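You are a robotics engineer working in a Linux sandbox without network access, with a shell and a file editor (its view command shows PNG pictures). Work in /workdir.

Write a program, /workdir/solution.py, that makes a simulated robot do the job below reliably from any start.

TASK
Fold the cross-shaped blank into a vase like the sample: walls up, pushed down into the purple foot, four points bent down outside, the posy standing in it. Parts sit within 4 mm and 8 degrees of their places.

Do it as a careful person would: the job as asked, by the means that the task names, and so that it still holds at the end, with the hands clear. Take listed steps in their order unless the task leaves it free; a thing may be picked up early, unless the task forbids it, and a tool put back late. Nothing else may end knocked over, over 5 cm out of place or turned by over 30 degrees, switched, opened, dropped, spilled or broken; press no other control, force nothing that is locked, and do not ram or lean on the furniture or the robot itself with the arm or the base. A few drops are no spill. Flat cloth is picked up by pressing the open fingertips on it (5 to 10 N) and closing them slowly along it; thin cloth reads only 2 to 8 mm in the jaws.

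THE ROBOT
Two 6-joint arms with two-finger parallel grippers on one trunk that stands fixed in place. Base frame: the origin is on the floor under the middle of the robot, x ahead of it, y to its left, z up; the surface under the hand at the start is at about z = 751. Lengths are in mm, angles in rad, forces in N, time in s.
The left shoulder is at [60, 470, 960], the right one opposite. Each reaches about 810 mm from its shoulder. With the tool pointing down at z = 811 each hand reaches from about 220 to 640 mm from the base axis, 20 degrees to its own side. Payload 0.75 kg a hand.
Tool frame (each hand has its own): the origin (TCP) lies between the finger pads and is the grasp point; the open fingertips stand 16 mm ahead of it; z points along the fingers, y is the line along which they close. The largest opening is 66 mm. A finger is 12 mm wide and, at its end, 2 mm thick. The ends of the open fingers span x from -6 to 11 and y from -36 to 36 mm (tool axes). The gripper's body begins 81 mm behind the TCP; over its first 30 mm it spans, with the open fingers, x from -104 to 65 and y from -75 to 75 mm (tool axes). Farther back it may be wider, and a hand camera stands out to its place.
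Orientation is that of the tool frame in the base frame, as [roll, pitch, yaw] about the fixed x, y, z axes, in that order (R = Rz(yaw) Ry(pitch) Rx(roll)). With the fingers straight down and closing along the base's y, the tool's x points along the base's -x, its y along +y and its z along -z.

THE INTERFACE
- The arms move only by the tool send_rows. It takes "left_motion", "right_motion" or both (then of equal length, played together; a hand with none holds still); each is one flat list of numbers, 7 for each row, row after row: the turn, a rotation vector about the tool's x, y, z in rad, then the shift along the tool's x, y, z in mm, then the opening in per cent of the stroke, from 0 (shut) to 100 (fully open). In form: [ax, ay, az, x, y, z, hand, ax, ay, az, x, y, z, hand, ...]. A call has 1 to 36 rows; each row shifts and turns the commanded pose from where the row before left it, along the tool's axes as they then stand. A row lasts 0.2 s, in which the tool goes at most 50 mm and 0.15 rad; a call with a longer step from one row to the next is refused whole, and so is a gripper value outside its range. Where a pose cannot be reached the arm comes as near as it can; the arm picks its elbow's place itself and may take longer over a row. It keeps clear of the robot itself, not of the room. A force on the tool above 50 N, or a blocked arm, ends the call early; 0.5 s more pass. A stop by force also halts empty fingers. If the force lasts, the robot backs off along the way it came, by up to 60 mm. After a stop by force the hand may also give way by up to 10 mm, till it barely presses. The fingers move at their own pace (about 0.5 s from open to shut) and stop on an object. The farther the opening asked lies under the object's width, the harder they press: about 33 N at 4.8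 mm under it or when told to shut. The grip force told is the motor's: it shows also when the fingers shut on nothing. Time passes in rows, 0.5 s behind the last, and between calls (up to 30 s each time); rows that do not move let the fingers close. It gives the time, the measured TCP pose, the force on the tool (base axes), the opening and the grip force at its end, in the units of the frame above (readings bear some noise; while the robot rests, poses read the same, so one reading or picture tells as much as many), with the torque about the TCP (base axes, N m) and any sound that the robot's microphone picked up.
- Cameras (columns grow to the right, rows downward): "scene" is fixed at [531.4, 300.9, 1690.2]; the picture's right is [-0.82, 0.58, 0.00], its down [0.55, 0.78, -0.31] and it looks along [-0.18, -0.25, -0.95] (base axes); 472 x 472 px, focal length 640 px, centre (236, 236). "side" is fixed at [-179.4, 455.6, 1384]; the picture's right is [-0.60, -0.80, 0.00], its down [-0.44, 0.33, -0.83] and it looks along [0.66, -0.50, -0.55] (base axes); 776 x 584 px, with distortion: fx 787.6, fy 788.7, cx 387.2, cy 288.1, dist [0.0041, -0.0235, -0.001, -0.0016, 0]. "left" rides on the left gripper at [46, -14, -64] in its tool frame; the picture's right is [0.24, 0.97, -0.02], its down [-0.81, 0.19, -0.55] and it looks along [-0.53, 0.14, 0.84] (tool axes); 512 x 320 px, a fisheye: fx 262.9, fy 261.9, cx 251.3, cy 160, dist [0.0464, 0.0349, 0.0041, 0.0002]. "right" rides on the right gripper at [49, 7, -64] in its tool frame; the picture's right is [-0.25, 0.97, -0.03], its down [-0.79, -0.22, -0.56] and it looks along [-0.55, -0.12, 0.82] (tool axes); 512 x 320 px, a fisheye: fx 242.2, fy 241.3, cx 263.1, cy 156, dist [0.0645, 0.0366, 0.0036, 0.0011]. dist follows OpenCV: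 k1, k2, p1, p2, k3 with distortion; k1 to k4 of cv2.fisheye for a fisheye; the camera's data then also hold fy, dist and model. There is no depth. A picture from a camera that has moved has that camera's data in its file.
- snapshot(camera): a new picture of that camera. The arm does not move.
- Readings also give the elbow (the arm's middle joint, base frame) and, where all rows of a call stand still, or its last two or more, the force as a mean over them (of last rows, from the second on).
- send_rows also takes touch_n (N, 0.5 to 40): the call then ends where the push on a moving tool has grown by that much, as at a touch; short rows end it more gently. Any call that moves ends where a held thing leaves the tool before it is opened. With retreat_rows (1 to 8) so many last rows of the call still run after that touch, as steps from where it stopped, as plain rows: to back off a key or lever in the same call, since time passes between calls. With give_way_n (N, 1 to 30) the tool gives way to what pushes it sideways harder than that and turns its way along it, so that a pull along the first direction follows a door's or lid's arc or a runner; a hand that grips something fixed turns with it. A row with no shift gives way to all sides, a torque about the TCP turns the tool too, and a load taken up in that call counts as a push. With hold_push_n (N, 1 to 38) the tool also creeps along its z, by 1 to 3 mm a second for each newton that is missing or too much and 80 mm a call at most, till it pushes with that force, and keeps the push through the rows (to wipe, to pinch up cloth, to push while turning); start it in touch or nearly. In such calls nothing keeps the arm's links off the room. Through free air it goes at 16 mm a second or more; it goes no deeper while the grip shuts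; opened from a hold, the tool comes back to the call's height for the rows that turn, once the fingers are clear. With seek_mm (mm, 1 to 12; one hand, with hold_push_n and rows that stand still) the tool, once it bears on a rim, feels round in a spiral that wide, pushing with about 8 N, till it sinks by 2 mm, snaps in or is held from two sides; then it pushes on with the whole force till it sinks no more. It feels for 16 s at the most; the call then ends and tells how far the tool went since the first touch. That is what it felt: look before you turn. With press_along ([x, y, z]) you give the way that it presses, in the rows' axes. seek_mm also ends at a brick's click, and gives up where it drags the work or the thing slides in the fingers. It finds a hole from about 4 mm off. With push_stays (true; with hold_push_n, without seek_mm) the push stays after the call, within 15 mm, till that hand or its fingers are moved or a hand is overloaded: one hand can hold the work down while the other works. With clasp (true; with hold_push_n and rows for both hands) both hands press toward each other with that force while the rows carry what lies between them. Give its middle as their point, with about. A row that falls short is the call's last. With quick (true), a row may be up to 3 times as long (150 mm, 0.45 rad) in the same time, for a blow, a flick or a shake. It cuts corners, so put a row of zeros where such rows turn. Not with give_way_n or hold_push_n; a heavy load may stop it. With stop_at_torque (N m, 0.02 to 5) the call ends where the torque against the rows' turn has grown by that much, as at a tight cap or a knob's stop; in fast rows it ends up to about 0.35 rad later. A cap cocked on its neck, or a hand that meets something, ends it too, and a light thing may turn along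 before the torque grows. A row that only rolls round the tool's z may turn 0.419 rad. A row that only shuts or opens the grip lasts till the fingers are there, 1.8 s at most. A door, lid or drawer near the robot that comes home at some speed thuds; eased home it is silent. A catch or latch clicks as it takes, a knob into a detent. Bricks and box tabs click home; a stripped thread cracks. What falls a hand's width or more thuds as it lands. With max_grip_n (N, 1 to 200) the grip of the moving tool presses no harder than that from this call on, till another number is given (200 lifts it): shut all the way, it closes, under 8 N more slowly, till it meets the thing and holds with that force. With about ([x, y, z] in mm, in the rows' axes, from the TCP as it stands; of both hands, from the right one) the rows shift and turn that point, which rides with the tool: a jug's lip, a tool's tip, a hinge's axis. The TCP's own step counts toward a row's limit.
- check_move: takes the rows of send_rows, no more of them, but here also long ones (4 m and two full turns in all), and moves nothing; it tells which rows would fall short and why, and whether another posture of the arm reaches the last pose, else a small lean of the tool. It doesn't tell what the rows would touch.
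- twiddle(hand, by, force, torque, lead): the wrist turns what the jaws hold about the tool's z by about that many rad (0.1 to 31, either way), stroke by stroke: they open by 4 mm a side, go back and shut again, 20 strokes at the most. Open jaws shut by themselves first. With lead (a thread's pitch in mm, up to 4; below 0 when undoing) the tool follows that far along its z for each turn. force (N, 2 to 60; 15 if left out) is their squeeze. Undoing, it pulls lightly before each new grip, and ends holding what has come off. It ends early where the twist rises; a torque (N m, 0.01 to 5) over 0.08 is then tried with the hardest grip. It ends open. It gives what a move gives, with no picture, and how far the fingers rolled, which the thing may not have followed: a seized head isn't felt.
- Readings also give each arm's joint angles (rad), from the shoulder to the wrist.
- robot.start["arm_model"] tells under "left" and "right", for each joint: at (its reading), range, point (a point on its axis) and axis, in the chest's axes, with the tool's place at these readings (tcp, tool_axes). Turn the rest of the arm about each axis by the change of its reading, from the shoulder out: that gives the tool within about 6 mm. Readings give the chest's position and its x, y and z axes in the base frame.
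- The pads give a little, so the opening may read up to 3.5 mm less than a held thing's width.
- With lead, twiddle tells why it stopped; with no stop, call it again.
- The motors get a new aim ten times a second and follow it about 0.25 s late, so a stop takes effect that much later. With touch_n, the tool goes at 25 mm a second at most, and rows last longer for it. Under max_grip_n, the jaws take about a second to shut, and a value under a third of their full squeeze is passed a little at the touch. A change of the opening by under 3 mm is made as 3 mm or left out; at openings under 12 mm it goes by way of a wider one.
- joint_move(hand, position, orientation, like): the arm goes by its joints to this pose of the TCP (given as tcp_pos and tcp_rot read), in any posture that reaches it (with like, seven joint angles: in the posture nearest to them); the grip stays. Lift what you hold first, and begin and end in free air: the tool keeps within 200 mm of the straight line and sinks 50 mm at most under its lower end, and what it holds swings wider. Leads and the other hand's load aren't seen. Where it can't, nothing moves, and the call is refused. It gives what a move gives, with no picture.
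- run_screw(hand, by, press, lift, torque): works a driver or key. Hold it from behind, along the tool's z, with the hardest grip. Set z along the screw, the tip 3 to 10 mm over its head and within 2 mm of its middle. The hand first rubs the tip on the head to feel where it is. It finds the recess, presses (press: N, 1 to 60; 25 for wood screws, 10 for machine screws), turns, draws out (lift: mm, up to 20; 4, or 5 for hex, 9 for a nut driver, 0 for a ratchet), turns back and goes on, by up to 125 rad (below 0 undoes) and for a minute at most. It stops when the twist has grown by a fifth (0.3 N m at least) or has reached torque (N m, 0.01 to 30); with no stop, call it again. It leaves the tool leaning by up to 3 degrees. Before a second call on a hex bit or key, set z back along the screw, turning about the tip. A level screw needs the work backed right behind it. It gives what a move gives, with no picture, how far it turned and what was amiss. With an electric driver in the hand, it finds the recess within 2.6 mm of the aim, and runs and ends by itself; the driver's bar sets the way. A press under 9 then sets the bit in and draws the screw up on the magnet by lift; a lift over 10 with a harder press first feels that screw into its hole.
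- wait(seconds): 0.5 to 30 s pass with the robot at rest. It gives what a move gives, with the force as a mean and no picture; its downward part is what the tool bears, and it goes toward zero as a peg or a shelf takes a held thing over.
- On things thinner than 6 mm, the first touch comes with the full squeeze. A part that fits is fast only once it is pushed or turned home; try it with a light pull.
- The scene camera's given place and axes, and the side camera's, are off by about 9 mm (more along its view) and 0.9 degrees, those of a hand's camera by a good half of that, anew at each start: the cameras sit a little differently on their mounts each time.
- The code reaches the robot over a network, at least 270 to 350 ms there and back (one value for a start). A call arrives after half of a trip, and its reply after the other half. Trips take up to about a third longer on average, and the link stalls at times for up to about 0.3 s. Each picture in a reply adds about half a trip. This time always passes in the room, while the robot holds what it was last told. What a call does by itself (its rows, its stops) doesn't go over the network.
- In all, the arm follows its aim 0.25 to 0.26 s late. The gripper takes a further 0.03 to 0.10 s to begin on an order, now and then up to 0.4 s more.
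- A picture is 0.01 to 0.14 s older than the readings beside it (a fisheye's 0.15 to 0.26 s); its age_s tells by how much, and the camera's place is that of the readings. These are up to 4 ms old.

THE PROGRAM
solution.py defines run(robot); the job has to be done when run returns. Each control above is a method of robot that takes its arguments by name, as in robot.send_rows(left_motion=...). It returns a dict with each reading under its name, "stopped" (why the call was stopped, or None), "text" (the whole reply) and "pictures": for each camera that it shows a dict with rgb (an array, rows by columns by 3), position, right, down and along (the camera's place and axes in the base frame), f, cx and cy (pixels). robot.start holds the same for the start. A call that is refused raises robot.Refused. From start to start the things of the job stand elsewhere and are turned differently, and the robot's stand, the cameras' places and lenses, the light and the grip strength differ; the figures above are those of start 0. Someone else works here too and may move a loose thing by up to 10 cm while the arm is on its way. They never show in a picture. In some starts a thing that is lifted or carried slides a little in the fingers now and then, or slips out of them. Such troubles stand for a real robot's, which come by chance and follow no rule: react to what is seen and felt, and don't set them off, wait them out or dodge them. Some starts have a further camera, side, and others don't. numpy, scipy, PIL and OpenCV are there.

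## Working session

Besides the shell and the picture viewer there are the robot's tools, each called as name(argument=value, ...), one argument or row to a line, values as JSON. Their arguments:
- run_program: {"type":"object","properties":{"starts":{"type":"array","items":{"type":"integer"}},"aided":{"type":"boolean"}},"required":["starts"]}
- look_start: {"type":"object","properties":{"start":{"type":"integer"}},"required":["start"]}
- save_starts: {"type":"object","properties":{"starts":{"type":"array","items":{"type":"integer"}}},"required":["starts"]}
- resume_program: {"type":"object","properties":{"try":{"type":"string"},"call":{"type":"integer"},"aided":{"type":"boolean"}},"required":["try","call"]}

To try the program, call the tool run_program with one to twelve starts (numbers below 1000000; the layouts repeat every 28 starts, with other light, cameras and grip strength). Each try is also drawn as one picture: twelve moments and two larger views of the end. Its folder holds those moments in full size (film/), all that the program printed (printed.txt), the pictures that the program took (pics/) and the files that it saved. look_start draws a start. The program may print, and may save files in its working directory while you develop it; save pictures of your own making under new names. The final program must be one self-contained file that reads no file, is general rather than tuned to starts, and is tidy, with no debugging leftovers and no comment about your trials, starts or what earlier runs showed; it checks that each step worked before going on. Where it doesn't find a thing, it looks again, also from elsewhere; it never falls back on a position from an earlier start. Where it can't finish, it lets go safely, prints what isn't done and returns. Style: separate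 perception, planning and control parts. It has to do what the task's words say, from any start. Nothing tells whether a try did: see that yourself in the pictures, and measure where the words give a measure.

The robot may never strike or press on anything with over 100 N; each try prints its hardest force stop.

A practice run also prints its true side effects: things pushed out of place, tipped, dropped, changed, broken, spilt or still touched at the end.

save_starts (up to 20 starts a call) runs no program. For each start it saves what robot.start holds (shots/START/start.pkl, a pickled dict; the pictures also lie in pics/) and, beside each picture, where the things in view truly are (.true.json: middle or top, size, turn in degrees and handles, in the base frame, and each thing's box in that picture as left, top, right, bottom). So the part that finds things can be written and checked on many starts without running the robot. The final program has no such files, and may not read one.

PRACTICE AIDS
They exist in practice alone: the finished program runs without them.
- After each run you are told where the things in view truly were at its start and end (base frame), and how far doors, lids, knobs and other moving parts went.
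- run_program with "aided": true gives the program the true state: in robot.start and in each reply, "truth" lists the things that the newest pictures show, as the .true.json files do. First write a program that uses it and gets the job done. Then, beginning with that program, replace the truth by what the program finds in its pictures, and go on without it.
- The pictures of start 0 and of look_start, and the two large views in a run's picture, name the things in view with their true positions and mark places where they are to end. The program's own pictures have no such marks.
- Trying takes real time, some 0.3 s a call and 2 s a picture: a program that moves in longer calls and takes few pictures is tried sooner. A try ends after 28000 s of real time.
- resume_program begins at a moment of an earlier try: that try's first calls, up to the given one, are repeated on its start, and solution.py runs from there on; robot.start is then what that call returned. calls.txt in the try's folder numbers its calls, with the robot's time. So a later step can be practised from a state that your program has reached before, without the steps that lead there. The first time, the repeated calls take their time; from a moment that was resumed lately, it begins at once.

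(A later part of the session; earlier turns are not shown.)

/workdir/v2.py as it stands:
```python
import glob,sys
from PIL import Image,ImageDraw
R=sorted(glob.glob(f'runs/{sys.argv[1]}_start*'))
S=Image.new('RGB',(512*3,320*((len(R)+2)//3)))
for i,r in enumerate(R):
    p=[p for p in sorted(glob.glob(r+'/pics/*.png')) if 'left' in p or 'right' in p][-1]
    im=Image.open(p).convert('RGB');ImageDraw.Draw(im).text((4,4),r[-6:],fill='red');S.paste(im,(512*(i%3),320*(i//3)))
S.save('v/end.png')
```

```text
truly, at the start (base frame, mm): purple vase foot middle [467.0, -23.0, 766.0], turned 79.0 degrees; blossom vase blank middle [384.0, 112.0, 779.0], turned -96.0 degrees; paper posy middle [317.0, -177.0, 834.0], turned -1.0 degrees; blossom vase blank front wall middle [321.0, 118.0, 779.0], turned to -0.1 degrees (shut 90.0, open 0.0); blossom vase blank right wall middle [378.0, 49.0, 778.0], turned to -0.2 degrees (shut 90.0, open 0.0); blossom vase blank front point middle [274.0, 123.0, 778.0], turned to -0.0 degrees (shut -122.0, open 0.0); blossom vase blank right point middle [373.0, 2.0, 778.0], turned to -0.0 degrees (shut -122.0, open 0.0); blossom vase blank left wall middle [390.0, 175.0, 778.0], turned to -0.2 degrees (shut 90.0, open 0.0); blossom vase blank back wall middle [447.0, 106.0, 779.0], turned to -0.1 degrees (shut 90.0, open 0.0); blossom vase blank left point middle [395.0, 223.0, 778.0], turned to -0.0 degrees (shut -122.0, open 0.0); blossom vase blank back point middle [495.0, 101.0, 778.0], turned to -0.0 degrees (shut -122.0, open 0.0); folding board middle [374.0, -34.0, 759.0], turned -94.0 degrees; sample vase middle [409.0, -282.0, 846.0], turned -94.0 degrees; crumpled green paper ball middle [581.0, 159.0, 752.0], turned -47.0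 degrees; cotton swab middle [686.0, 3.0, 783.0], turned -59.0 degrees; cotton swab middle [685.0, 8.0, 779.0], turned -84.0 degrees
truly, at the end (base frame, mm): purple vase foot middle [408.0, -66.0, 766.0], turned 94.0 degrees; blossom vase blank middle [408.0, -66.0, 753.0], turned -176.0 degrees; paper posy middle [407.0, -74.0, 839.0], turned 8.0 degrees; sample vase middle [409.0, -282.0, 846.0], turned -94.0 degrees; wooden plaque middle [502.0, -560.0, 742.0], turned -52.0 degrees; bone folder middle [592.0, -375.0, 743.0], turned 34.0 degrees
truly, parts that move: blossom vase blank front wall turns from 90 (shut) to 0 (open) degrees: -0.1 at the start, -0.2 to 105.2 on the way, 88.7 at the end; blossom vase blank right wall turns from 90 (shut) to 0 (open) degrees: -0.2 at the start, -1.2 to 103.7 on the way, 88.6 at the end; blossom vase blank front point turns from -122 (shut) to 0 (open) degrees: -0 at the start, -178 to -0 on the way, -107.4 at the end; blossom vase blank right point turns from -122 (shut) to 0 (open) degrees: -0 at the start, -178 to -0 on the way, -107.5 at the end; blossom vase blank left wall turns from 90 (shut) to 0 (open) degrees: -0.2 at the start, -1 to 102.6 on the way, 88.7 at the end; blossom vase blank back wall turns from 90 (shut) to 0 (open) degrees: -0.1 at the start, -0.8 to 101.9 on the way, 88.5 at the end; blossom vase blank left point turns from -122 (shut) to 0 (open) degrees: -0 at the start, -178 to -0 on the way, -107.5 at the end; blossom vase blank back point turns from -122 (shut) to 0 (open) degrees: -0 at the start, -178 to -0 on the way, -107.4 at the end
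The vase is finished.

start 987006: the program ran to its end; ended at 935 s after 352 calls; force stops 0; side effects: none; picture: runs/060_start987006/film.png
truly, at the start (base frame, mm): purple vase foot middle [326.0, -40.0, 775.0], turned 44.0 degrees; blossom vase blank middle [331.0, 143.0, 787.0], turned -85.0 degrees; paper posy middle [284.0, -140.0, 843.0], turned 105.0 degrees; blossom vase blank right wall middle [336.0, 81.0, 787.0], turned to -0.2 degrees (shut 90.0, open 0.0); blossom vase blank back wall middle [393.0, 149.0, 787.0], turned to -0.1 degrees (shut 90.0, open 0.0); blossom vase blank front wall middle [268.0, 138.0, 787.0], turned to -0.1 degrees (shut 90.0, open 0.0); blossom vase blank right point middle [340.0, 33.0, 787.0], turned to -0.0 degrees (shut -122.0, open 0.0); blossom vase blank left wall middle [325.0, 206.0, 787.0], turned to -0.2 degrees (shut 90.0, open 0.0); blossom vase blank back point middle [441.0, 153.0, 787.0], turned to -0.0 degrees (shut -122.0, open 0.0); blossom vase blank front point middle [220.0, 134.0, 787.0], turned to -0.0 degrees (shut -122.0, open 0.0); blossom vase blank left point middle [321.0, 254.0, 787.0], turned to -0.0 degrees (shut -122.0, open 0.0); folding board middle [325.0, -10.0, 768.0], turned -91.0 degrees; sample vase middle [374.0, -256.0, 854.0], turned -91.0 degrees; crumpled green paper ball middle [511.0, 173.0, 761.0], turned -88.0 degrees; cotton swab middle [599.0, 44.0, 785.0], turned -99.0 degrees; cotton swab middle [603.0, 51.0, 785.0], turned 14.0 degrees
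truly, at the end (base frame, mm): purple vase foot middle [271.0, 14.0, 775.0], turned 60.0 degrees; blossom vase blank middle [271.0, 14.0, 762.0], turned -30.0 degrees; paper posy middle [278.0, 13.0, 848.0], turned 61.0 degrees; sample vase middle [374.0, -256.0, 854.0], turned -91.0 degrees; wooden plaque middle [486.0, -505.0, 751.0], turned -131.0 degrees; bone folder middle [506.0, -395.0, 752.0], turned 2.0 degrees; wooden plaque middle [434.0, -673.0, 751.0], turned -118.0 degrees; red origami paper middle [571.0, 369.0, 749.0], its own corners [[496.0, 444.0, 749.0], [497.0, 294.0, 752.0], [647.0, 295.0, 749.0], [645.0, 445.0, 752.0]], 100% lying open; eraser middle [599.0, -458.0, 755.0], turned -108.0 degrees
truly, parts that move: blossom vase blank right wall turns from 90 (shut) to 0 (open) degrees: -0.2 at the start, -1.2 to 103.6 on the way, 89.2 at the end; blossom vase blank back wall turns from 90 (shut) to 0 (open) degrees: -0.1 at the start, -0.4 to 103.4 on the way, 88.3 at the end; blossom vase blank front wall turns from 90 (shut) to 0 (open) degrees: -0.1 at the start, -0.9 to 104.9 on the way, 88.9 at the end; blossom vase blank right point turns from -122 (shut) to 0 (open) degrees: -0 at the start, -178 to -0 on the way, -107.4 at the end; blossom vase blank left wall turns from 90 (shut) to 0 (open) degrees: -0.2 at the start, -1.1 to 107.4 on the way, 88.1 at the end; blossom vase blank back point turns from -122 (shut) to 0 (open) degrees: -0 at the start, -178 to -0 on the way, -107.3 at the end; blossom vase blank front point turns from -122 (shut) to 0 (open) degrees: -0 at the start, -178 to -0 on the way, -107.4 at the end; blossom vase blank left point turns from -122 (shut) to 0 (open) degrees: -0 at the start, -178 to -0 on the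 way, -107.6 at the end
The vase is finished.

start 987011: the program ran to its end; ended at 837 s after 329 calls; force stops 0; side effects: none; picture: runs/060_start987011/film.png
truly, at the start (base frame, mm): purple vase foot middle [320.0, -106.0, 767.0], turned 174.0 degrees; blossom vase blank middle [373.0, 82.0, 779.0], turned 68.0 degrees; paper posy middle [466.0, -74.0, 835.0], turned 123.0 degrees; sample vase middle [437.0, -306.0, 846.0], turned -88.0 degrees; blossom vase blank left wall middle [349.0, 23.0, 779.0], turned to -0.2 degrees (shut 90.0, open 0.0); blossom vase blank back wall middle [314.0, 105.0, 779.0], turned to -0.1 degrees (shut 90.0, open 0.0); blossom vase blank left point middle [330.0, -21.0, 779.0], turned to -0.0 degrees (shut -122.0, open 0.0); blossom vase blank front wall middle [431.0, 58.0, 779.0], turned to -0.1 degrees (shut 90.0, open 0.0); blossom vase blank back point middle [270.0, 124.0, 779.0], turned to -0.0 degrees (shut -122.0, open 0.0); blossom vase blank right wall middle [397.0, 140.0, 779.0], turned to -0.1 degrees (shut 90.0, open 0.0); blossom vase blank front point middle [475.0, 39.0, 779.0], turned to -0.0 degrees (shut -122.0, open 0.0); blossom vase blank right point middle [415.0, 184.0, 779.0], turned to -0.0 degrees (shut -122.0, open 0.0); folding board middle [377.0, -63.0, 760.0], turned -88.0 degrees; bone folder middle [577.0, -342.0, 744.0], turned 146.0 degrees; eraser middle [626.0, -446.0, 746.0], turned -57.0 degrees; wooden plaque middle [575.0, -529.0, 743.0], turned -93.0 degrees
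truly, at the end (base frame, mm): purple vase foot middle [321.0, -103.0, 767.0], turned 172.0 degrees; blossom vase blank middle [322.0, -103.0, 753.0], turned -8.0 degrees; paper posy middle [329.0, -104.0, 840.0], turned 82.0 degrees; sample vase middle [437.0, -306.0, 846.0], turned -88.0 degrees; blossom vase blank front point middle [316.0, -142.0, 824.0], turned to -107.3 degrees (shut -122.0, open 0.0); blossom vase blank front wall middle [318.0, -130.0, 790.0], turned to 88.2 degrees (shut 90.0, open 0.0); blossom vase blank right point middle [359.0, -108.0, 824.0], turned to -107.6 degrees (shut -122.0, open 0.0); blossom vase blank left point middle [282.0, -97.0, 824.0], turned to -107.5 degrees (shut -122.0, open 0.0); wooden plaque middle [575.0, -529.0, 743.0], turned -93.0 degrees
truly, parts that move: blossom vase blank left wall turns from 90 (shut) to 0 (open) degrees: -0.2 at the start, -0.8 to 101 on the way, 87.9 at the end; blossom vase blank back wall turns from 90 (shut) to 0 (open) degrees: -0.1 at the start, -0.5 to 104.4 on the way, 89.1 at the end; blossom vase blank left point turns from -122 (shut) to 0 (open) degrees: -0 at the start, -178 to -0 on the way, -107.5 at the end; blossom vase blank front wall turns from 90 (shut) to 0 (open) degrees: -0.1 at the start, -0.6 to 100.9 on the way, 88.2 at the end; blossom vase blank back point turns from -122 (shut) to 0 (open) degrees: -0 at the start, -178 to 0.1 on the way, -107.4 at the end; blossom vase blank right wall turns from 90 (shut) to 0 (open) degrees: -0.1 at the start, -0.8 to 101.2 on the way, 89.4 at the end; blossom vase blank front point turns from -122 (shut) to 0 (open) degrees: -0 at the start, -178 to -0 on the way, -107.3 at the end; blossom vase blank right point turns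 from -122 (shut) to 0 (open) degrees: -0 at the start, -178 to -0 on the way, -107.6 at the end
The vase is finished.

start 987013: the program ran to its end; ended at 952 s after 365 calls; force stops 0; side effects: none; picture: runs/060_start987013/film.png
truly, at the start (base frame, mm): purple vase foot middle [442.0, -109.0, 782.0], turned 119.0 degrees; blossom vase blank middle [351.0, 134.0, 794.0], turned 75.0 degrees; paper posy middle [310.0, -167.0, 849.0], turned -104.0 degrees; blossom vase blank left wall middle [334.0, 73.0, 794.0], turned to -0.1 degrees (shut 90.0, open 0.0); blossom vase blank back wall middle [290.0, 151.0, 794.0], turned to -0.1 degrees (shut 90.0, open 0.0); blossom vase blank front wall middle [412.0, 117.0, 794.0], turned to -0.1 degrees (shut 90.0, open 0.0); blossom vase blank right wall middle [368.0, 195.0, 794.0], turned to -0.2 degrees (shut 90.0, open 0.0); blossom vase blank left point middle [322.0, 27.0, 794.0], turned to -0.0 degrees (shut -122.0, open 0.0); blossom vase blank back point middle [244.0, 164.0, 794.0], turned to -0.0 degrees (shut -122.0, open 0.0); blossom vase blank front point middle [458.0, 105.0, 794.0], turned to -0.0 degrees (shut -122.0, open 0.0); blossom vase blank right point middle [381.0, 241.0, 794.0], turned to -0.0 degrees (shut -122.0, open 0.0); sample vase middle [396.0, -267.0, 861.0], turned -91.0 degrees; folding board middle [347.0, -21.0, 774.0], turned -91.0 degrees; crumpled green paper ball middle [508.0, 256.0, 769.0], turned -132.0 degrees; cotton swab middle [609.0, 26.0, 797.0], turned -65.0 degrees; cotton swab middle [609.0, 31.0, 793.0], turned -91.0 degrees
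truly, at the end (base frame, mm): purple vase foot middle [305.0, 3.0, 782.0], turned 107.0 degrees; blossom vase blank middle [305.0, 4.0, 768.0], turned -163.0 degrees; paper posy middle [298.0, 4.0, 854.0], turned -79.0 degrees; sample vase middle [396.0, -267.0, 861.0], turned -91.0 degrees; wooden plaque middle [485.0, -532.0, 757.0], turned -29.0 degrees; bone folder middle [547.0, -331.0, 759.0], turned 41.0 degrees; red origami paper middle [561.0, 364.0, 756.0], its own corners [[482.0, 435.0, 755.0], [490.0, 285.0, 759.0], [639.0, 292.0, 755.0], [632.0, 442.0, 759.0]], 100% lying open; crumpled green paper ball middle [508.0, 256.0, 769.0], turned -132.0 degrees; green origami paper middle [570.0, 569.0, 756.0], its own corners [[504.0, 651.0, 759.0], [487.0, 502.0, 755.0], [636.0, 486.0, 759.0], [653.0, 635.0, 755.0]], 100% lying open; eraser middle [590.0, -506.0, 761.0], turned -48.0 degrees; wooden plaque middle [485.0, -710.0, 757.0], turned -85.0 degrees
truly, parts that move: blossom vase blank left wall turns from 90 (shut) to 0 (open) degrees: -0.1 at the start, -0.6 to 105.3 on the way, 89.4 at the end; blossom vase blank back wall turns from 90 (shut) to 0 (open) degrees: -0.1 at the start, -0.1 to 105.7 on the way, 87.6 at the end; blossom vase blank front wall turns from 90 (shut) to 0 (open) degrees: -0.1 at the start, -0.4 to 103.5 on the way, 89.6 at the end; blossom vase blank right wall turns from 90 (shut) to 0 (open) degrees: -0.2 at the start, -0.9 to 105.3 on the way, 87.9 at the end; blossom vase blank left point turns from -122 (shut) to 0 (open) degrees: -0 at the start, -178 to -0 on the way, -107.5 at the end; blossom vase blank back point turns from -122 (shut) to 0 (open) degrees: -0 at the start, -178 to -0 on the way, -107.4 at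 the end; blossom vase blank front point turns from -122 (shut) to 0 (open) degrees: -0 at the start, -178 to -0 on the way, -107.3 at the end; blossom vase blank right point turns from -122 (shut) to 0 (open) degrees: -0 at the start, -178 to -0 on the way, -107.4 at the end
The vase is finished.

start 987014: the program ran to its end; ended at 977 s after 390 calls; force stops 0; side effects: none; picture: runs/060_start987014/film.png
truly, at the start (base frame, mm): purple vase foot middle [437.0, -58.0, 769.0], turned 11.0 degrees; blossom vase blank middle [361.0, 149.0, 781.0], turned -83.0 degrees; paper posy middle [332.0, -140.0, 836.0], turned -138.0 degrees; blossom vase blank right wall middle [368.0, 86.0, 781.0], turned to -0.2 degrees (shut 90.0, open 0.0); blossom vase blank front wall middle [298.0, 142.0, 781.0], turned to -0.1 degrees (shut 90.0, open 0.0); blossom vase blank right point middle [374.0, 39.0, 780.0], turned to -0.0 degrees (shut -122.0, open 0.0); blossom vase blank front point middle [250.0, 136.0, 781.0], turned to -0.0 degrees (shut -122.0, open 0.0); blossom vase blank back wall middle [423.0, 156.0, 781.0], turned to -0.1 degrees (shut 90.0, open 0.0); blossom vase blank left wall middle [353.0, 212.0, 781.0], turned to -0.2 degrees (shut 90.0, open 0.0); blossom vase blank back point middle [471.0, 162.0, 781.0], turned to -0.0 degrees (shut -122.0, open 0.0); blossom vase blank left point middle [348.0, 259.0, 781.0], turned to -0.0 degrees (shut -122.0, open 0.0); folding board middle [362.0, 2.0, 761.0], turned -91.0 degrees; sample vase middle [411.0, -244.0, 848.0], turned -91.0 degrees; cotton swab middle [617.0, 119.0, 787.0], turned -88.0 degrees; cotton swab middle [619.0, 119.0, 783.0], turned -41.0 degrees;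 cotton swab middle [619.0, 123.0, 783.0], turned -114.0 degrees
truly, at the end (base frame, mm): purple vase foot middle [391.0, -58.0, 769.0], turned 6.0 degrees; blossom vase blank middle [390.0, -58.0, 755.0], turned 6.0 degrees; paper posy middle [389.0, -52.0, 841.0], turned -173.0 degrees; sample vase middle [411.0, -244.0, 848.0], turned -91.0 degrees; wooden plaque middle [516.0, -429.0, 744.0], turned -69.0 degrees; wooden plaque middle [483.0, -600.0, 744.0], turned -106.0 degrees; bone folder middle [555.0, -298.0, 745.0], turned 22.0 degrees; red origami paper middle [591.0, 434.0, 743.0], its own corners [[514.0, 507.0, 742.0], [518.0, 357.0, 746.0], [668.0, 362.0, 742.0], [664.0, 512.0, 746.0]], 100% lying open
truly, parts that move: blossom vase blank right wall turns from 90 (shut) to 0 (open) degrees: -0.2 at the start, -1.7 to 103.4 on the way, 87.8 at the end; blossom vase blank front wall turns from 90 (shut) to 0 (open) degrees: -0.1 at the start, -0.4 to 103.7 on the way, 88.8 at the end; blossom vase blank right point turns from -122 (shut) to 0 (open) degrees: -0 at the start, -178 to -0 on the way, -107.4 at the end; blossom vase blank front point turns from -122 (shut) to 0 (open) degrees: -0 at the start, -178 to -0 on the way, -107.4 at the end; blossom vase blank back wall turns from 90 (shut) to 0 (open) degrees: -0.1 at the start, -0.2 to 103 on the way, 88.5 at the end; blossom vase blank left wall turns from 90 (shut) to 0 (open) degrees: -0.2 at the start, -1 to 107.1 on the way, 89.5 at the end; blossom vase blank back point turns from -122 (shut) to 0 (open) degrees: -0 at the start, -178 to 0.1 on the way, -107.3 at the end; blossom vase blank left point turns from -122 (shut) to 0 (open) degrees: -0 at the start, -178 to -0 on the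 way, -107.5 at the end
The vase is finished.

start 987018: the program ran to its end; ended at 1035 s after 424 calls; force stops 0; side effects: none; picture: runs/060_start987018/film.png
truly, at the start (base frame, mm): purple vase foot middle [441.0, -20.0, 772.0], turned -157.0 degrees; blossom vase blank middle [369.0, 124.0, 784.0], turned 104.0 degrees; paper posy middle [314.0, -185.0, 840.0], turned -111.0 degrees; blossom vase blank back wall middle [308.0, 109.0, 784.0], turned to -0.1 degrees (shut 90.0, open 0.0); blossom vase blank back point middle [262.0, 97.0, 784.0], turned to -0.0 degrees (shut -122.0, open 0.0); blossom vase blank left wall middle [384.0, 63.0, 784.0], turned to -0.2 degrees (shut 90.0, open 0.0); blossom vase blank right wall middle [354.0, 185.0, 784.0], turned to -0.2 degrees (shut 90.0, open 0.0); blossom vase blank front wall middle [431.0, 139.0, 784.0], turned to -0.1 degrees (shut 90.0, open 0.0); blossom vase blank left point middle [396.0, 16.0, 784.0], turned to -0.0 degrees (shut -122.0, open 0.0); blossom vase blank right point middle [343.0, 232.0, 784.0], turned to -0.0 degrees (shut -122.0, open 0.0); blossom vase blank front point middle [477.0, 150.0, 784.0], turned to -0.0 degrees (shut -122.0, open 0.0); folding board middle [358.0, -26.0, 765.0], turned -92.0 degrees; sample vase middle [400.0, -273.0, 851.0], turned -92.0 degrees; crumpled green paper ball middle [521.0, 175.0, 760.0], turned -126.0 degrees; red paper vase middle [688.0, 95.0, 766.0], turned -139.0 degrees; red origami paper middle [569.0, 362.0, 746.0], its own corners [[487.0, 430.0, 746.0], [501.0, 281.0, 749.0], [651.0, 294.0, 746.0], [637.0, 444.0, 749.0]], 100% lying open
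truly, at the end (base frame, mm): purple vase foot middle [398.0, -64.0, 772.0], turned -171.0 degrees; blossom vase blank middle [398.0, -64.0, 758.0], turned 9.0 degrees; paper posy middle [391.0, -65.0, 845.0], turned -73.0 degrees; sample vase middle [400.0, -273.0, 851.0], turned -92.0 degrees; wooden plaque middle [550.0, -518.0, 748.0], turned -82.0 degrees; bone folder middle [557.0, -352.0, 749.0], turned 19.0 degrees
truly, parts that move: blossom vase blank back wall turns from 90 (shut) to 0 (open) degrees: -0.1 at the start, -1.2 to 104.3 on the way, 87.9 at the end; blossom vase blank back point turns from -122 (shut) to 0 (open) degrees: -0 at the start, -178 to -0 on the way, -107.4 at the end; blossom vase blank left wall turns from 90 (shut) to 0 (open) degrees: -0.2 at the start, -1.6 to 105.6 on the way, 88.8 at the end; blossom vase blank right wall turns from 90 (shut) to 0 (open) degrees: -0.2 at the start, -0.9 to 106.1 on the way, 88.5 at the end; blossom vase blank front wall turns from 90 (shut) to 0 (open) degrees: -0.1 at the start, -1 to 103.9 on the way, 89.3 at the end; blossom vase blank left point turns from -122 (shut) to 0 (open) degrees: -0 at the start, -178 to -0 on the way, -107.5 at the end; blossom vase blank right point turns from -122 (shut) to 0 (open) degrees: -0 at the start, -178 to -0 on the way, -107.4 at the end; blossom vase blank front point turns from -122 (shut) to 0 (open) degrees: -0 at the start, -178 to -0 on the way, -107.4 at the end
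The vase is finished.

start 987020: the program ran to its end; ended at 1041 s after 425 calls; force stops 0; side effects: none; picture: runs/060_start987020/film.png
truly, at the start (base frame, mm): purple vase foot middle [445.0, 176.0, 781.0], turned -159.0 degrees; blossom vase blank middle [341.0, 290.0, 793.0], turned -69.0 degrees; paper posy middle [331.0, -18.0, 849.0], turned -62.0 degrees; blossom vase blank back point middle [445.0, 330.0, 793.0], turned to -0.0 degrees (shut -122.0, open 0.0); blossom vase blank back wall middle [400.0, 313.0, 793.0], turned to -0.1 degrees (shut 90.0, open 0.0); sample vase middle [433.0, -98.0, 860.0], turned -84.0 degrees; blossom vase blank left wall middle [319.0, 349.0, 793.0], turned to -0.2 degrees (shut 90.0, open 0.0); blossom vase blank left point middle [301.0, 394.0, 793.0], turned to -0.0 degrees (shut -122.0, open 0.0); folding board middle [355.0, 140.0, 774.0], turned -84.0 degrees; blossom vase blank right point middle [380.0, 187.0, 793.0], turned to -0.0 degrees (shut -122.0, open 0.0); crumpled green paper ball middle [488.0, 444.0, 767.0], turned -34.0 degrees; blossom vase blank right wall middle [363.0, 231.0, 793.0], turned to -0.2 degrees (shut 90.0, open 0.0); blossom vase blank front wall middle [282.0, 268.0, 793.0], turned to -0.1 degrees (shut 90.0, open 0.0); blossom vase blank front point middle [237.0, 251.0, 793.0], turned to -0.0 degrees (shut -122.0, open 0.0); beige paper flower middle [681.0, 322.0, 812.0], turned -47.0 degrees; red origami paper middle [526.0, 565.0, 755.0], its own corners [[439.0, 626.0, 755.0], [465.0, 478.0, 758.0], [613.0, 504.0, 755.0], [587.0, 651.0, 758.0]], 100% lying open
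truly, at the end (base frame, mm): purple vase foot middle [425.0, 125.0, 781.0], turned -172.0 degrees; blossom vase blank middle [425.0, 124.0, 767.0], turned 8.0 degrees; paper posy middle [421.0, 125.0, 854.0], turned -78.0 degrees; crumpled green paper ball middle [488.0, 444.0, 767.0], turned -34.0 degrees; blossom vase blank back point middle [420.0, 163.0, 838.0], turned to -107.4 degrees (shut -122.0, open 0.0); red origami paper middle [526.0, 565.0, 755.0], its own corners [[439.0, 626.0, 755.0], [465.0, 478.0, 758.0], [613.0, 504.0, 755.0], [587.0, 651.0, 758.0]], 100% lying open; wooden plaque middle [528.0, -333.0, 757.0], turned -41.0 degrees; blossom vase blank left point middle [387.0, 119.0, 838.0], turned to -107.5 degrees (shut -122.0, open 0.0); wooden plaque middle [584.0, -512.0, 757.0], turned -46.0 degrees; blossom vase blank back wall middle [422.0, 151.0, 804.0], turned to 88.3 degrees (shut 90.0, open 0.0); blossom vase blank right point middle [464.0, 130.0, 838.0], turned to -107.5 degrees (shut -122.0, open 0.0); folding board middle [355.0, 140.0, 774.0], turned -84.0 degrees
truly, parts that move: blossom vase blank back point turns from -122 (shut) to 0 (open) degrees: -0 at the start, -178 to -0 on the way, -107.4 at the end; blossom vase blank back wall turns from 90 (shut) to 0 (open) degrees: -0.1 at the start, -0.1 to 104.6 on the way, 88.3 at the end; blossom vase blank left wall turns from 90 (shut) to 0 (open) degrees: -0.2 at the start, -0.9 to 106.5 on the way, 88.6 at the end; blossom vase blank left point turns from -122 (shut) to 0 (open) degrees: -0 at the start, -178 to -0 on the way, -107.5 at the end; blossom vase blank right point turns from -122 (shut) to 0 (open) degrees: -0 at the start, -178 to -0 on the way, -107.5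 at the end; blossom vase blank right wall turns from 90 (shut) to 0 (open) degrees: -0.2 at the start, -0.2 to 103.3 on the way, 88.7 at the end; blossom vase blank front wall turns from 90 (shut) to 0 (open) degrees: -0.1 at the start, -0.4 to 104.4 on the way, 88.9 at the end; blossom vase blank front point turns from -122 (shut) to 0 (open) degrees: -0 at the start, -178 to -0 on the way, -107.4 at the end
Setback: the left arm stopped (stopped in row 7 (left hand): the held thing left the tool; the commanded pose is now the measured one).
The vase is finished.

start 987025: the program ran to its end; ended at 950 s after 347 calls; force stops 0; side effects: none; picture: runs/060_start987025/film.png
truly, at the start (base frame, mm): purple vase foot middle [432.0, -32.0, 771.0], turned -98.0 degrees; blossom vase blank middle [377.0, 153.0, 783.0], turned -67.0 degrees; paper posy middle [367.0, -152.0, 838.0], turned -155.0 degrees; blossom vase blank front wall middle [319.0, 128.0, 783.0], turned to -0.1 degrees (shut 90.0, open 0.0); blossom vase blank front point middle [275.0, 109.0, 783.0], turned to -0.0 degrees (shut -122.0, open 0.0); blossom vase blank right wall middle [402.0, 95.0, 783.0], turned to -0.2 degrees (shut 90.0, open 0.0); blossom vase blank left wall middle [352.0, 211.0, 783.0], turned to -0.2 degrees (shut 90.0, open 0.0); blossom vase blank back wall middle [435.0, 178.0, 783.0], turned to -0.1 degrees (shut 90.0, open 0.0); blossom vase blank right point middle [421.0, 51.0, 782.0], turned to -0.0 degrees (shut -122.0, open 0.0); blossom vase blank left point middle [333.0, 255.0, 782.0], turned to -0.0 degrees (shut -122.0, open 0.0); blossom vase blank back point middle [479.0, 197.0, 783.0], turned to -0.0 degrees (shut -122.0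, open 0.0); folding board middle [387.0, 1.0, 763.0], turned -85.0 degrees; sample vase middle [458.0, -239.0, 850.0], turned -85.0 degrees; cotton swab middle [621.0, 164.0, 782.0], turned -56.0 degrees; cotton swab middle [620.0, 173.0, 782.0], turned -147.0 degrees; cotton swab middle [622.0, 171.0, 782.0], turned -29.0 degrees
truly, at the end (base frame, mm): purple vase foot middle [316.0, -9.0, 771.0], turned -84.0 degrees; blossom vase blank middle [316.0, -9.0, 757.0], turned -174.0 degrees; paper posy middle [317.0, -1.0, 843.0], turned -173.0 degrees; sample vase middle [458.0, -239.0, 850.0], turned -85.0 degrees; red origami paper middle [551.0, 419.0, 744.0], its own corners [[464.0, 480.0, 744.0], [491.0, 332.0, 748.0], [638.0, 358.0, 744.0], [612.0, 506.0, 748.0]], 100% lying open; wooden plaque middle [568.0, -507.0, 746.0], turned -135.0 degrees; green origami paper middle [535.0, 624.0, 744.0], its own corners [[458.0, 697.0, 748.0], [461.0, 547.0, 744.0], [611.0, 550.0, 748.0], [608.0, 700.0, 744.0]], 100% lying open
truly, parts that move: blossom vase blank front wall turns from 90 (shut) to 0 (open) degrees: -0.1 at the start, -0.3 to 105.5 on the way, 88.3 at the end; blossom vase blank front point turns from -122 (shut) to 0 (open) degrees: -0 at the start, -178 to -0 on the way, -107.3 at the end; blossom vase blank right wall turns from 90 (shut) to 0 (open) degrees: -0.2 at the start, -0.8 to 105.4 on the way, 87.4 at the end; blossom vase blank left wall turns from 90 (shut) to 0 (open) degrees: -0.2 at the start, -1.2 to 104.9 on the way, 89.8 at the end; blossom vase blank back wall turns from 90 (shut) to 0 (open) degrees: -0.1 at the start, -0.7 to 107.3 on the way, 89 at the end; blossom vase blank right point turns from -122 (shut) to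 0 (open) degrees: -0 at the start, -178 to 0.3 on the way, -107.4 at the end; blossom vase blank left point turns from -122 (shut) to 0 (open) degrees: -0 at the start, -178 to -0 on the way, -107.5 at the end; blossom vase blank back point turns from -122 (shut) to 0 (open) degrees: -0 at the start, -178 to -0 on the way, -107.4 at the end
The vase is finished.

start 987027: the program ran to its end; ended at 1074 s after 418 calls; force stops 0; side effects: none; picture: runs/060_start987027/film.png
truly, at the start (base frame, mm): purple vase foot middle [320.0, -67.0, 780.0], turned 4.0 degrees; blossom vase blank middle [381.0, 153.0, 792.0], turned 66.0 degrees; paper posy middle [578.0, -75.0, 782.0], turned 82.0 degrees; blossom vase blank right wall middle [407.0, 210.0, 792.0], turned to -0.1 degrees (shut 90.0, open 0.0); blossom vase blank back wall middle [323.0, 178.0, 792.0], turned to -0.1 degrees (shut 90.0, open 0.0); blossom vase blank right point middle [426.0, 254.0, 792.0], turned to -0.0 degrees (shut -122.0, open 0.0); blossom vase blank back point middle [280.0, 198.0, 792.0], turned to -0.0 degrees (shut -122.0, open 0.0); blossom vase blank front wall middle [438.0, 127.0, 792.0], turned to -0.1 degrees (shut 90.0, open 0.0); blossom vase blank left wall middle [355.0, 95.0, 792.0], turned to -0.2 degrees (shut 90.0, open 0.0); blossom vase blank front point middle [482.0, 107.0, 792.0], turned to -0.0 degrees (shut -122.0, open 0.0); blossom vase blank left point middle [335.0, 51.0, 792.0], turned to -0.0 degrees (shut -122.0, open 0.0); sample vase middle [406.0, -244.0, 859.0], turned -95.0 degrees; folding board middle [374.0, 5.0, 772.0], turned -95.0 degrees; crumpled green paper ball middle [558.0, 110.0, 767.0], turned -80.0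 degrees; red origami paper middle [615.0, 298.0, 754.0], its own corners [[544.0, 376.0, 754.0], [537.0, 226.0, 757.0], [686.0, 219.0, 754.0], [693.0, 369.0, 757.0]], 100% lying open; cotton swab middle [625.0, -15.0, 793.0], turned 11.0 degrees
truly, at the end (base frame, mm): purple vase foot middle [333.0, -66.0, 780.0], turned 1.0 degrees; paper posy middle [339.0, -67.0, 853.0], turned 89.0 degrees; wooden plaque middle [458.0, -567.0, 755.0], turned -95.0 degrees; sample vase middle [406.0, -244.0, 859.0], turned -95.0 degrees; bone folder middle [569.0, -472.0, 756.0], turned 9.0 degrees; blossom vase blank front point middle [333.0, -105.0, 837.0], turned to -107.4 degrees (shut -122.0, open 0.0); ink pad lid middle [524.0, -685.0, 769.0], turned to -0.0 degrees (shut 0.0, open 120.0); ink pad middle [526.0, -687.0, 760.0], turned -133.0 degrees
truly, parts that move: blossom vase blank right wall turns from 90 (shut) to 0 (open) degrees: -0.1 at the start, -0.1 to 103.5 on the way, 88.3 at the end; blossom vase blank back wall turns from 90 (shut) to 0 (open) degrees: -0.1 at the start, -0.9 to 105.7 on the way, 88.5 at the end; blossom vase blank right point turns from -122 (shut) to 0 (open) degrees: -0 at the start, -178 to -0 on the way, -107.5 at the end; blossom vase blank back point turns from -122 (shut) to 0 (open) degrees: -0 at the start, -178 to -0 on the way, -107.3 at the end; blossom vase blank front wall turns from 90 (shut) to 0 (open) degrees: -0.1 at the start, -0.7 to 105.5 on the way, 88.8 at the end; blossom vase blank left wall turns from 90 (shut) to 0 (open) degrees: -0.2 at the start, -0.8 to 105.3 on the way, 89 at the end; blossom vase blank front point turns from -122 (shut) to 0 (open) degrees: -0 at the start, -178 to -0 on the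 way, -107.4 at the end; blossom vase blank left point turns from -122 (shut) to 0 (open) degrees: -0 at the start, -178 to -0 on the way, -107.5 at the end
The vase is finished.
```

```bash
cd /workdir; cmp solution.py final_e.py && echo same; python v2.py 060; grep -n "left the tool" runs/060_start987020/calls.txt | cut -c1-160; grep -n "#" solution.py | grep -v "====" | cut -c1-130
```

```text
same
15:# Geometry
167:# Arm model
242:# Cross-sections of one finger in the tool's axes: z, x from, x to, y from, y to (y from its pad).
282:# Perception: pictures, edges and least squares
544:# Perception: the shapes of the things
855:# Perception: finding the things
940:        # An outline that fits very well counts even where other things hide the colours.
967:        # Things that must be measured again, each with those of its hinges that may have moved.
1098:# Perception: calibration
1184:# Control
1200:        # How far each joint's command must lead its reading to move it down (0) or up (1).
1408:# Planning: free space
1466:             # The cluttered space is to be shunned, but is not forbidden.
1628:# Planning: the motions of the job
1629:#
1630:# A motion holds lists of (tool pose, opening) steps, and a cost that ranks it among its like.
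1910:        # While the far point stands, it braces too, and the hand can work higher up for a longer lever.
1964:    # With the blank seated, room is only sought where the present layout has failed.
2009:# Skills: looking, reaching and carrying
2218:# The job: each stage has a check on what was measured, and an action toward it
```

View /workdir/v/end.png

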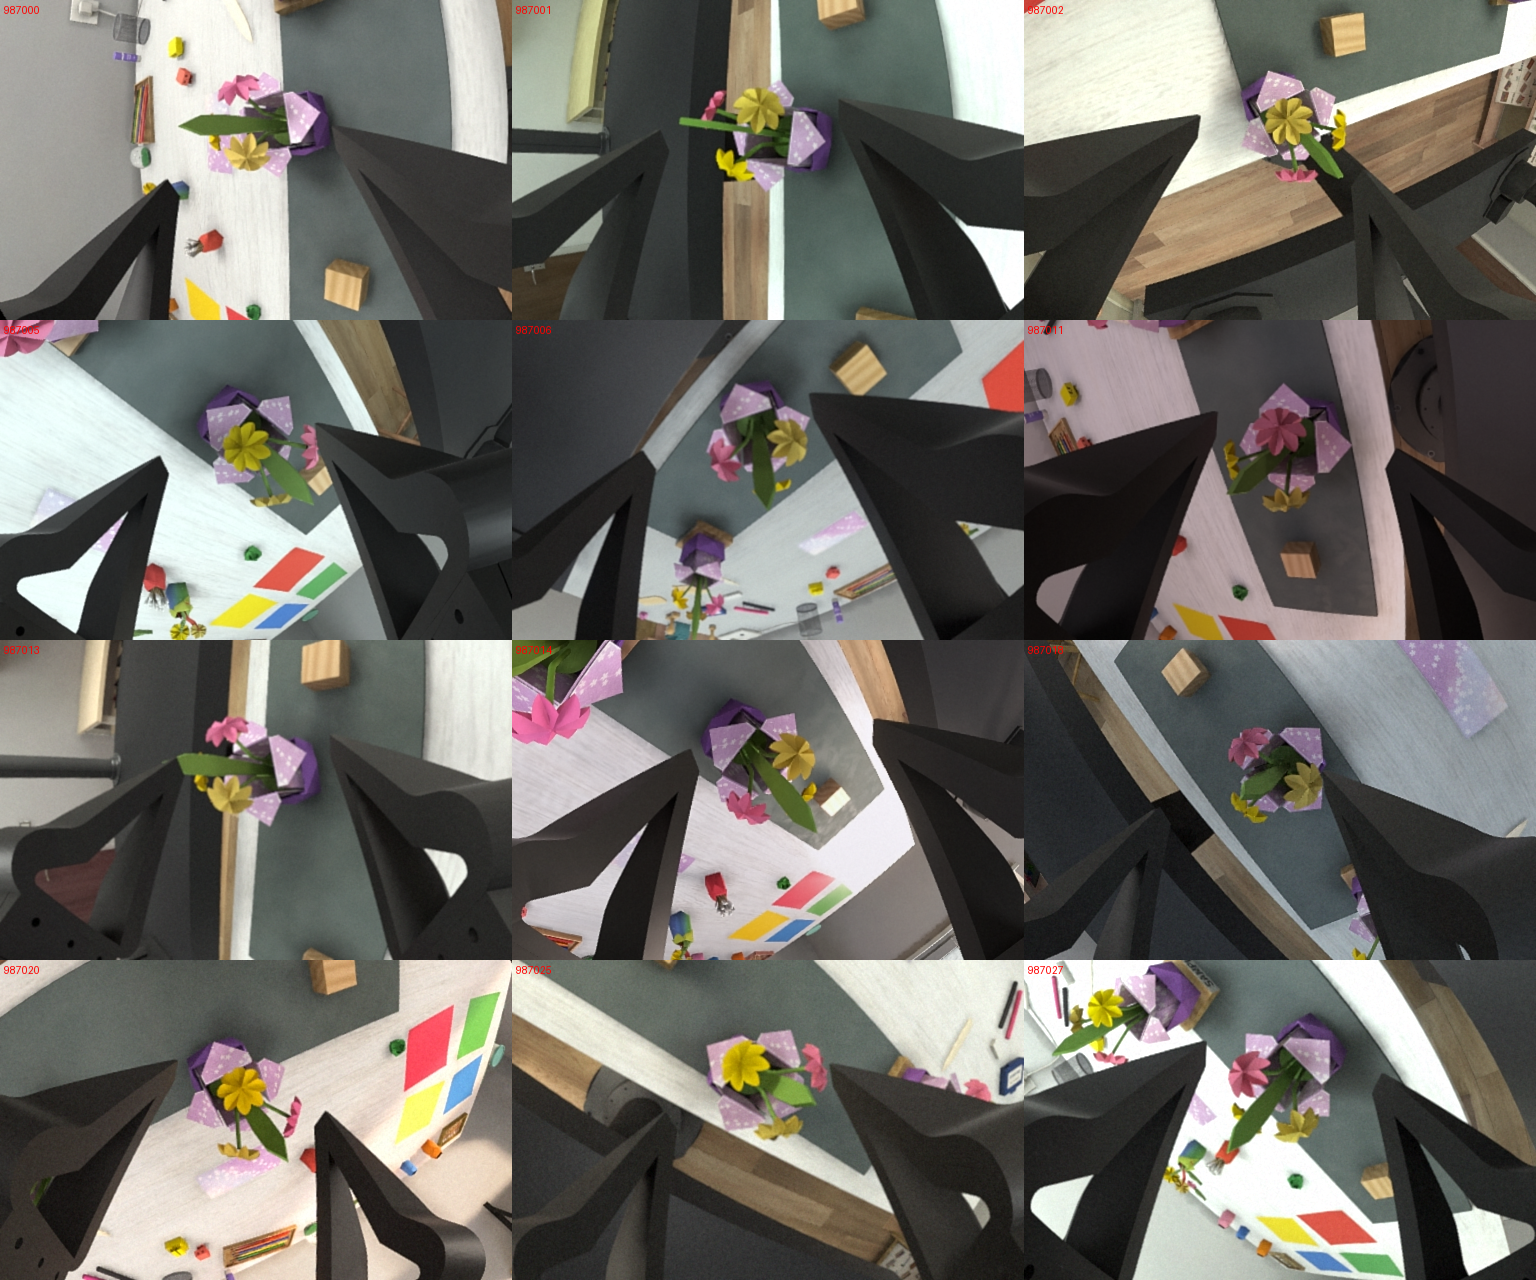

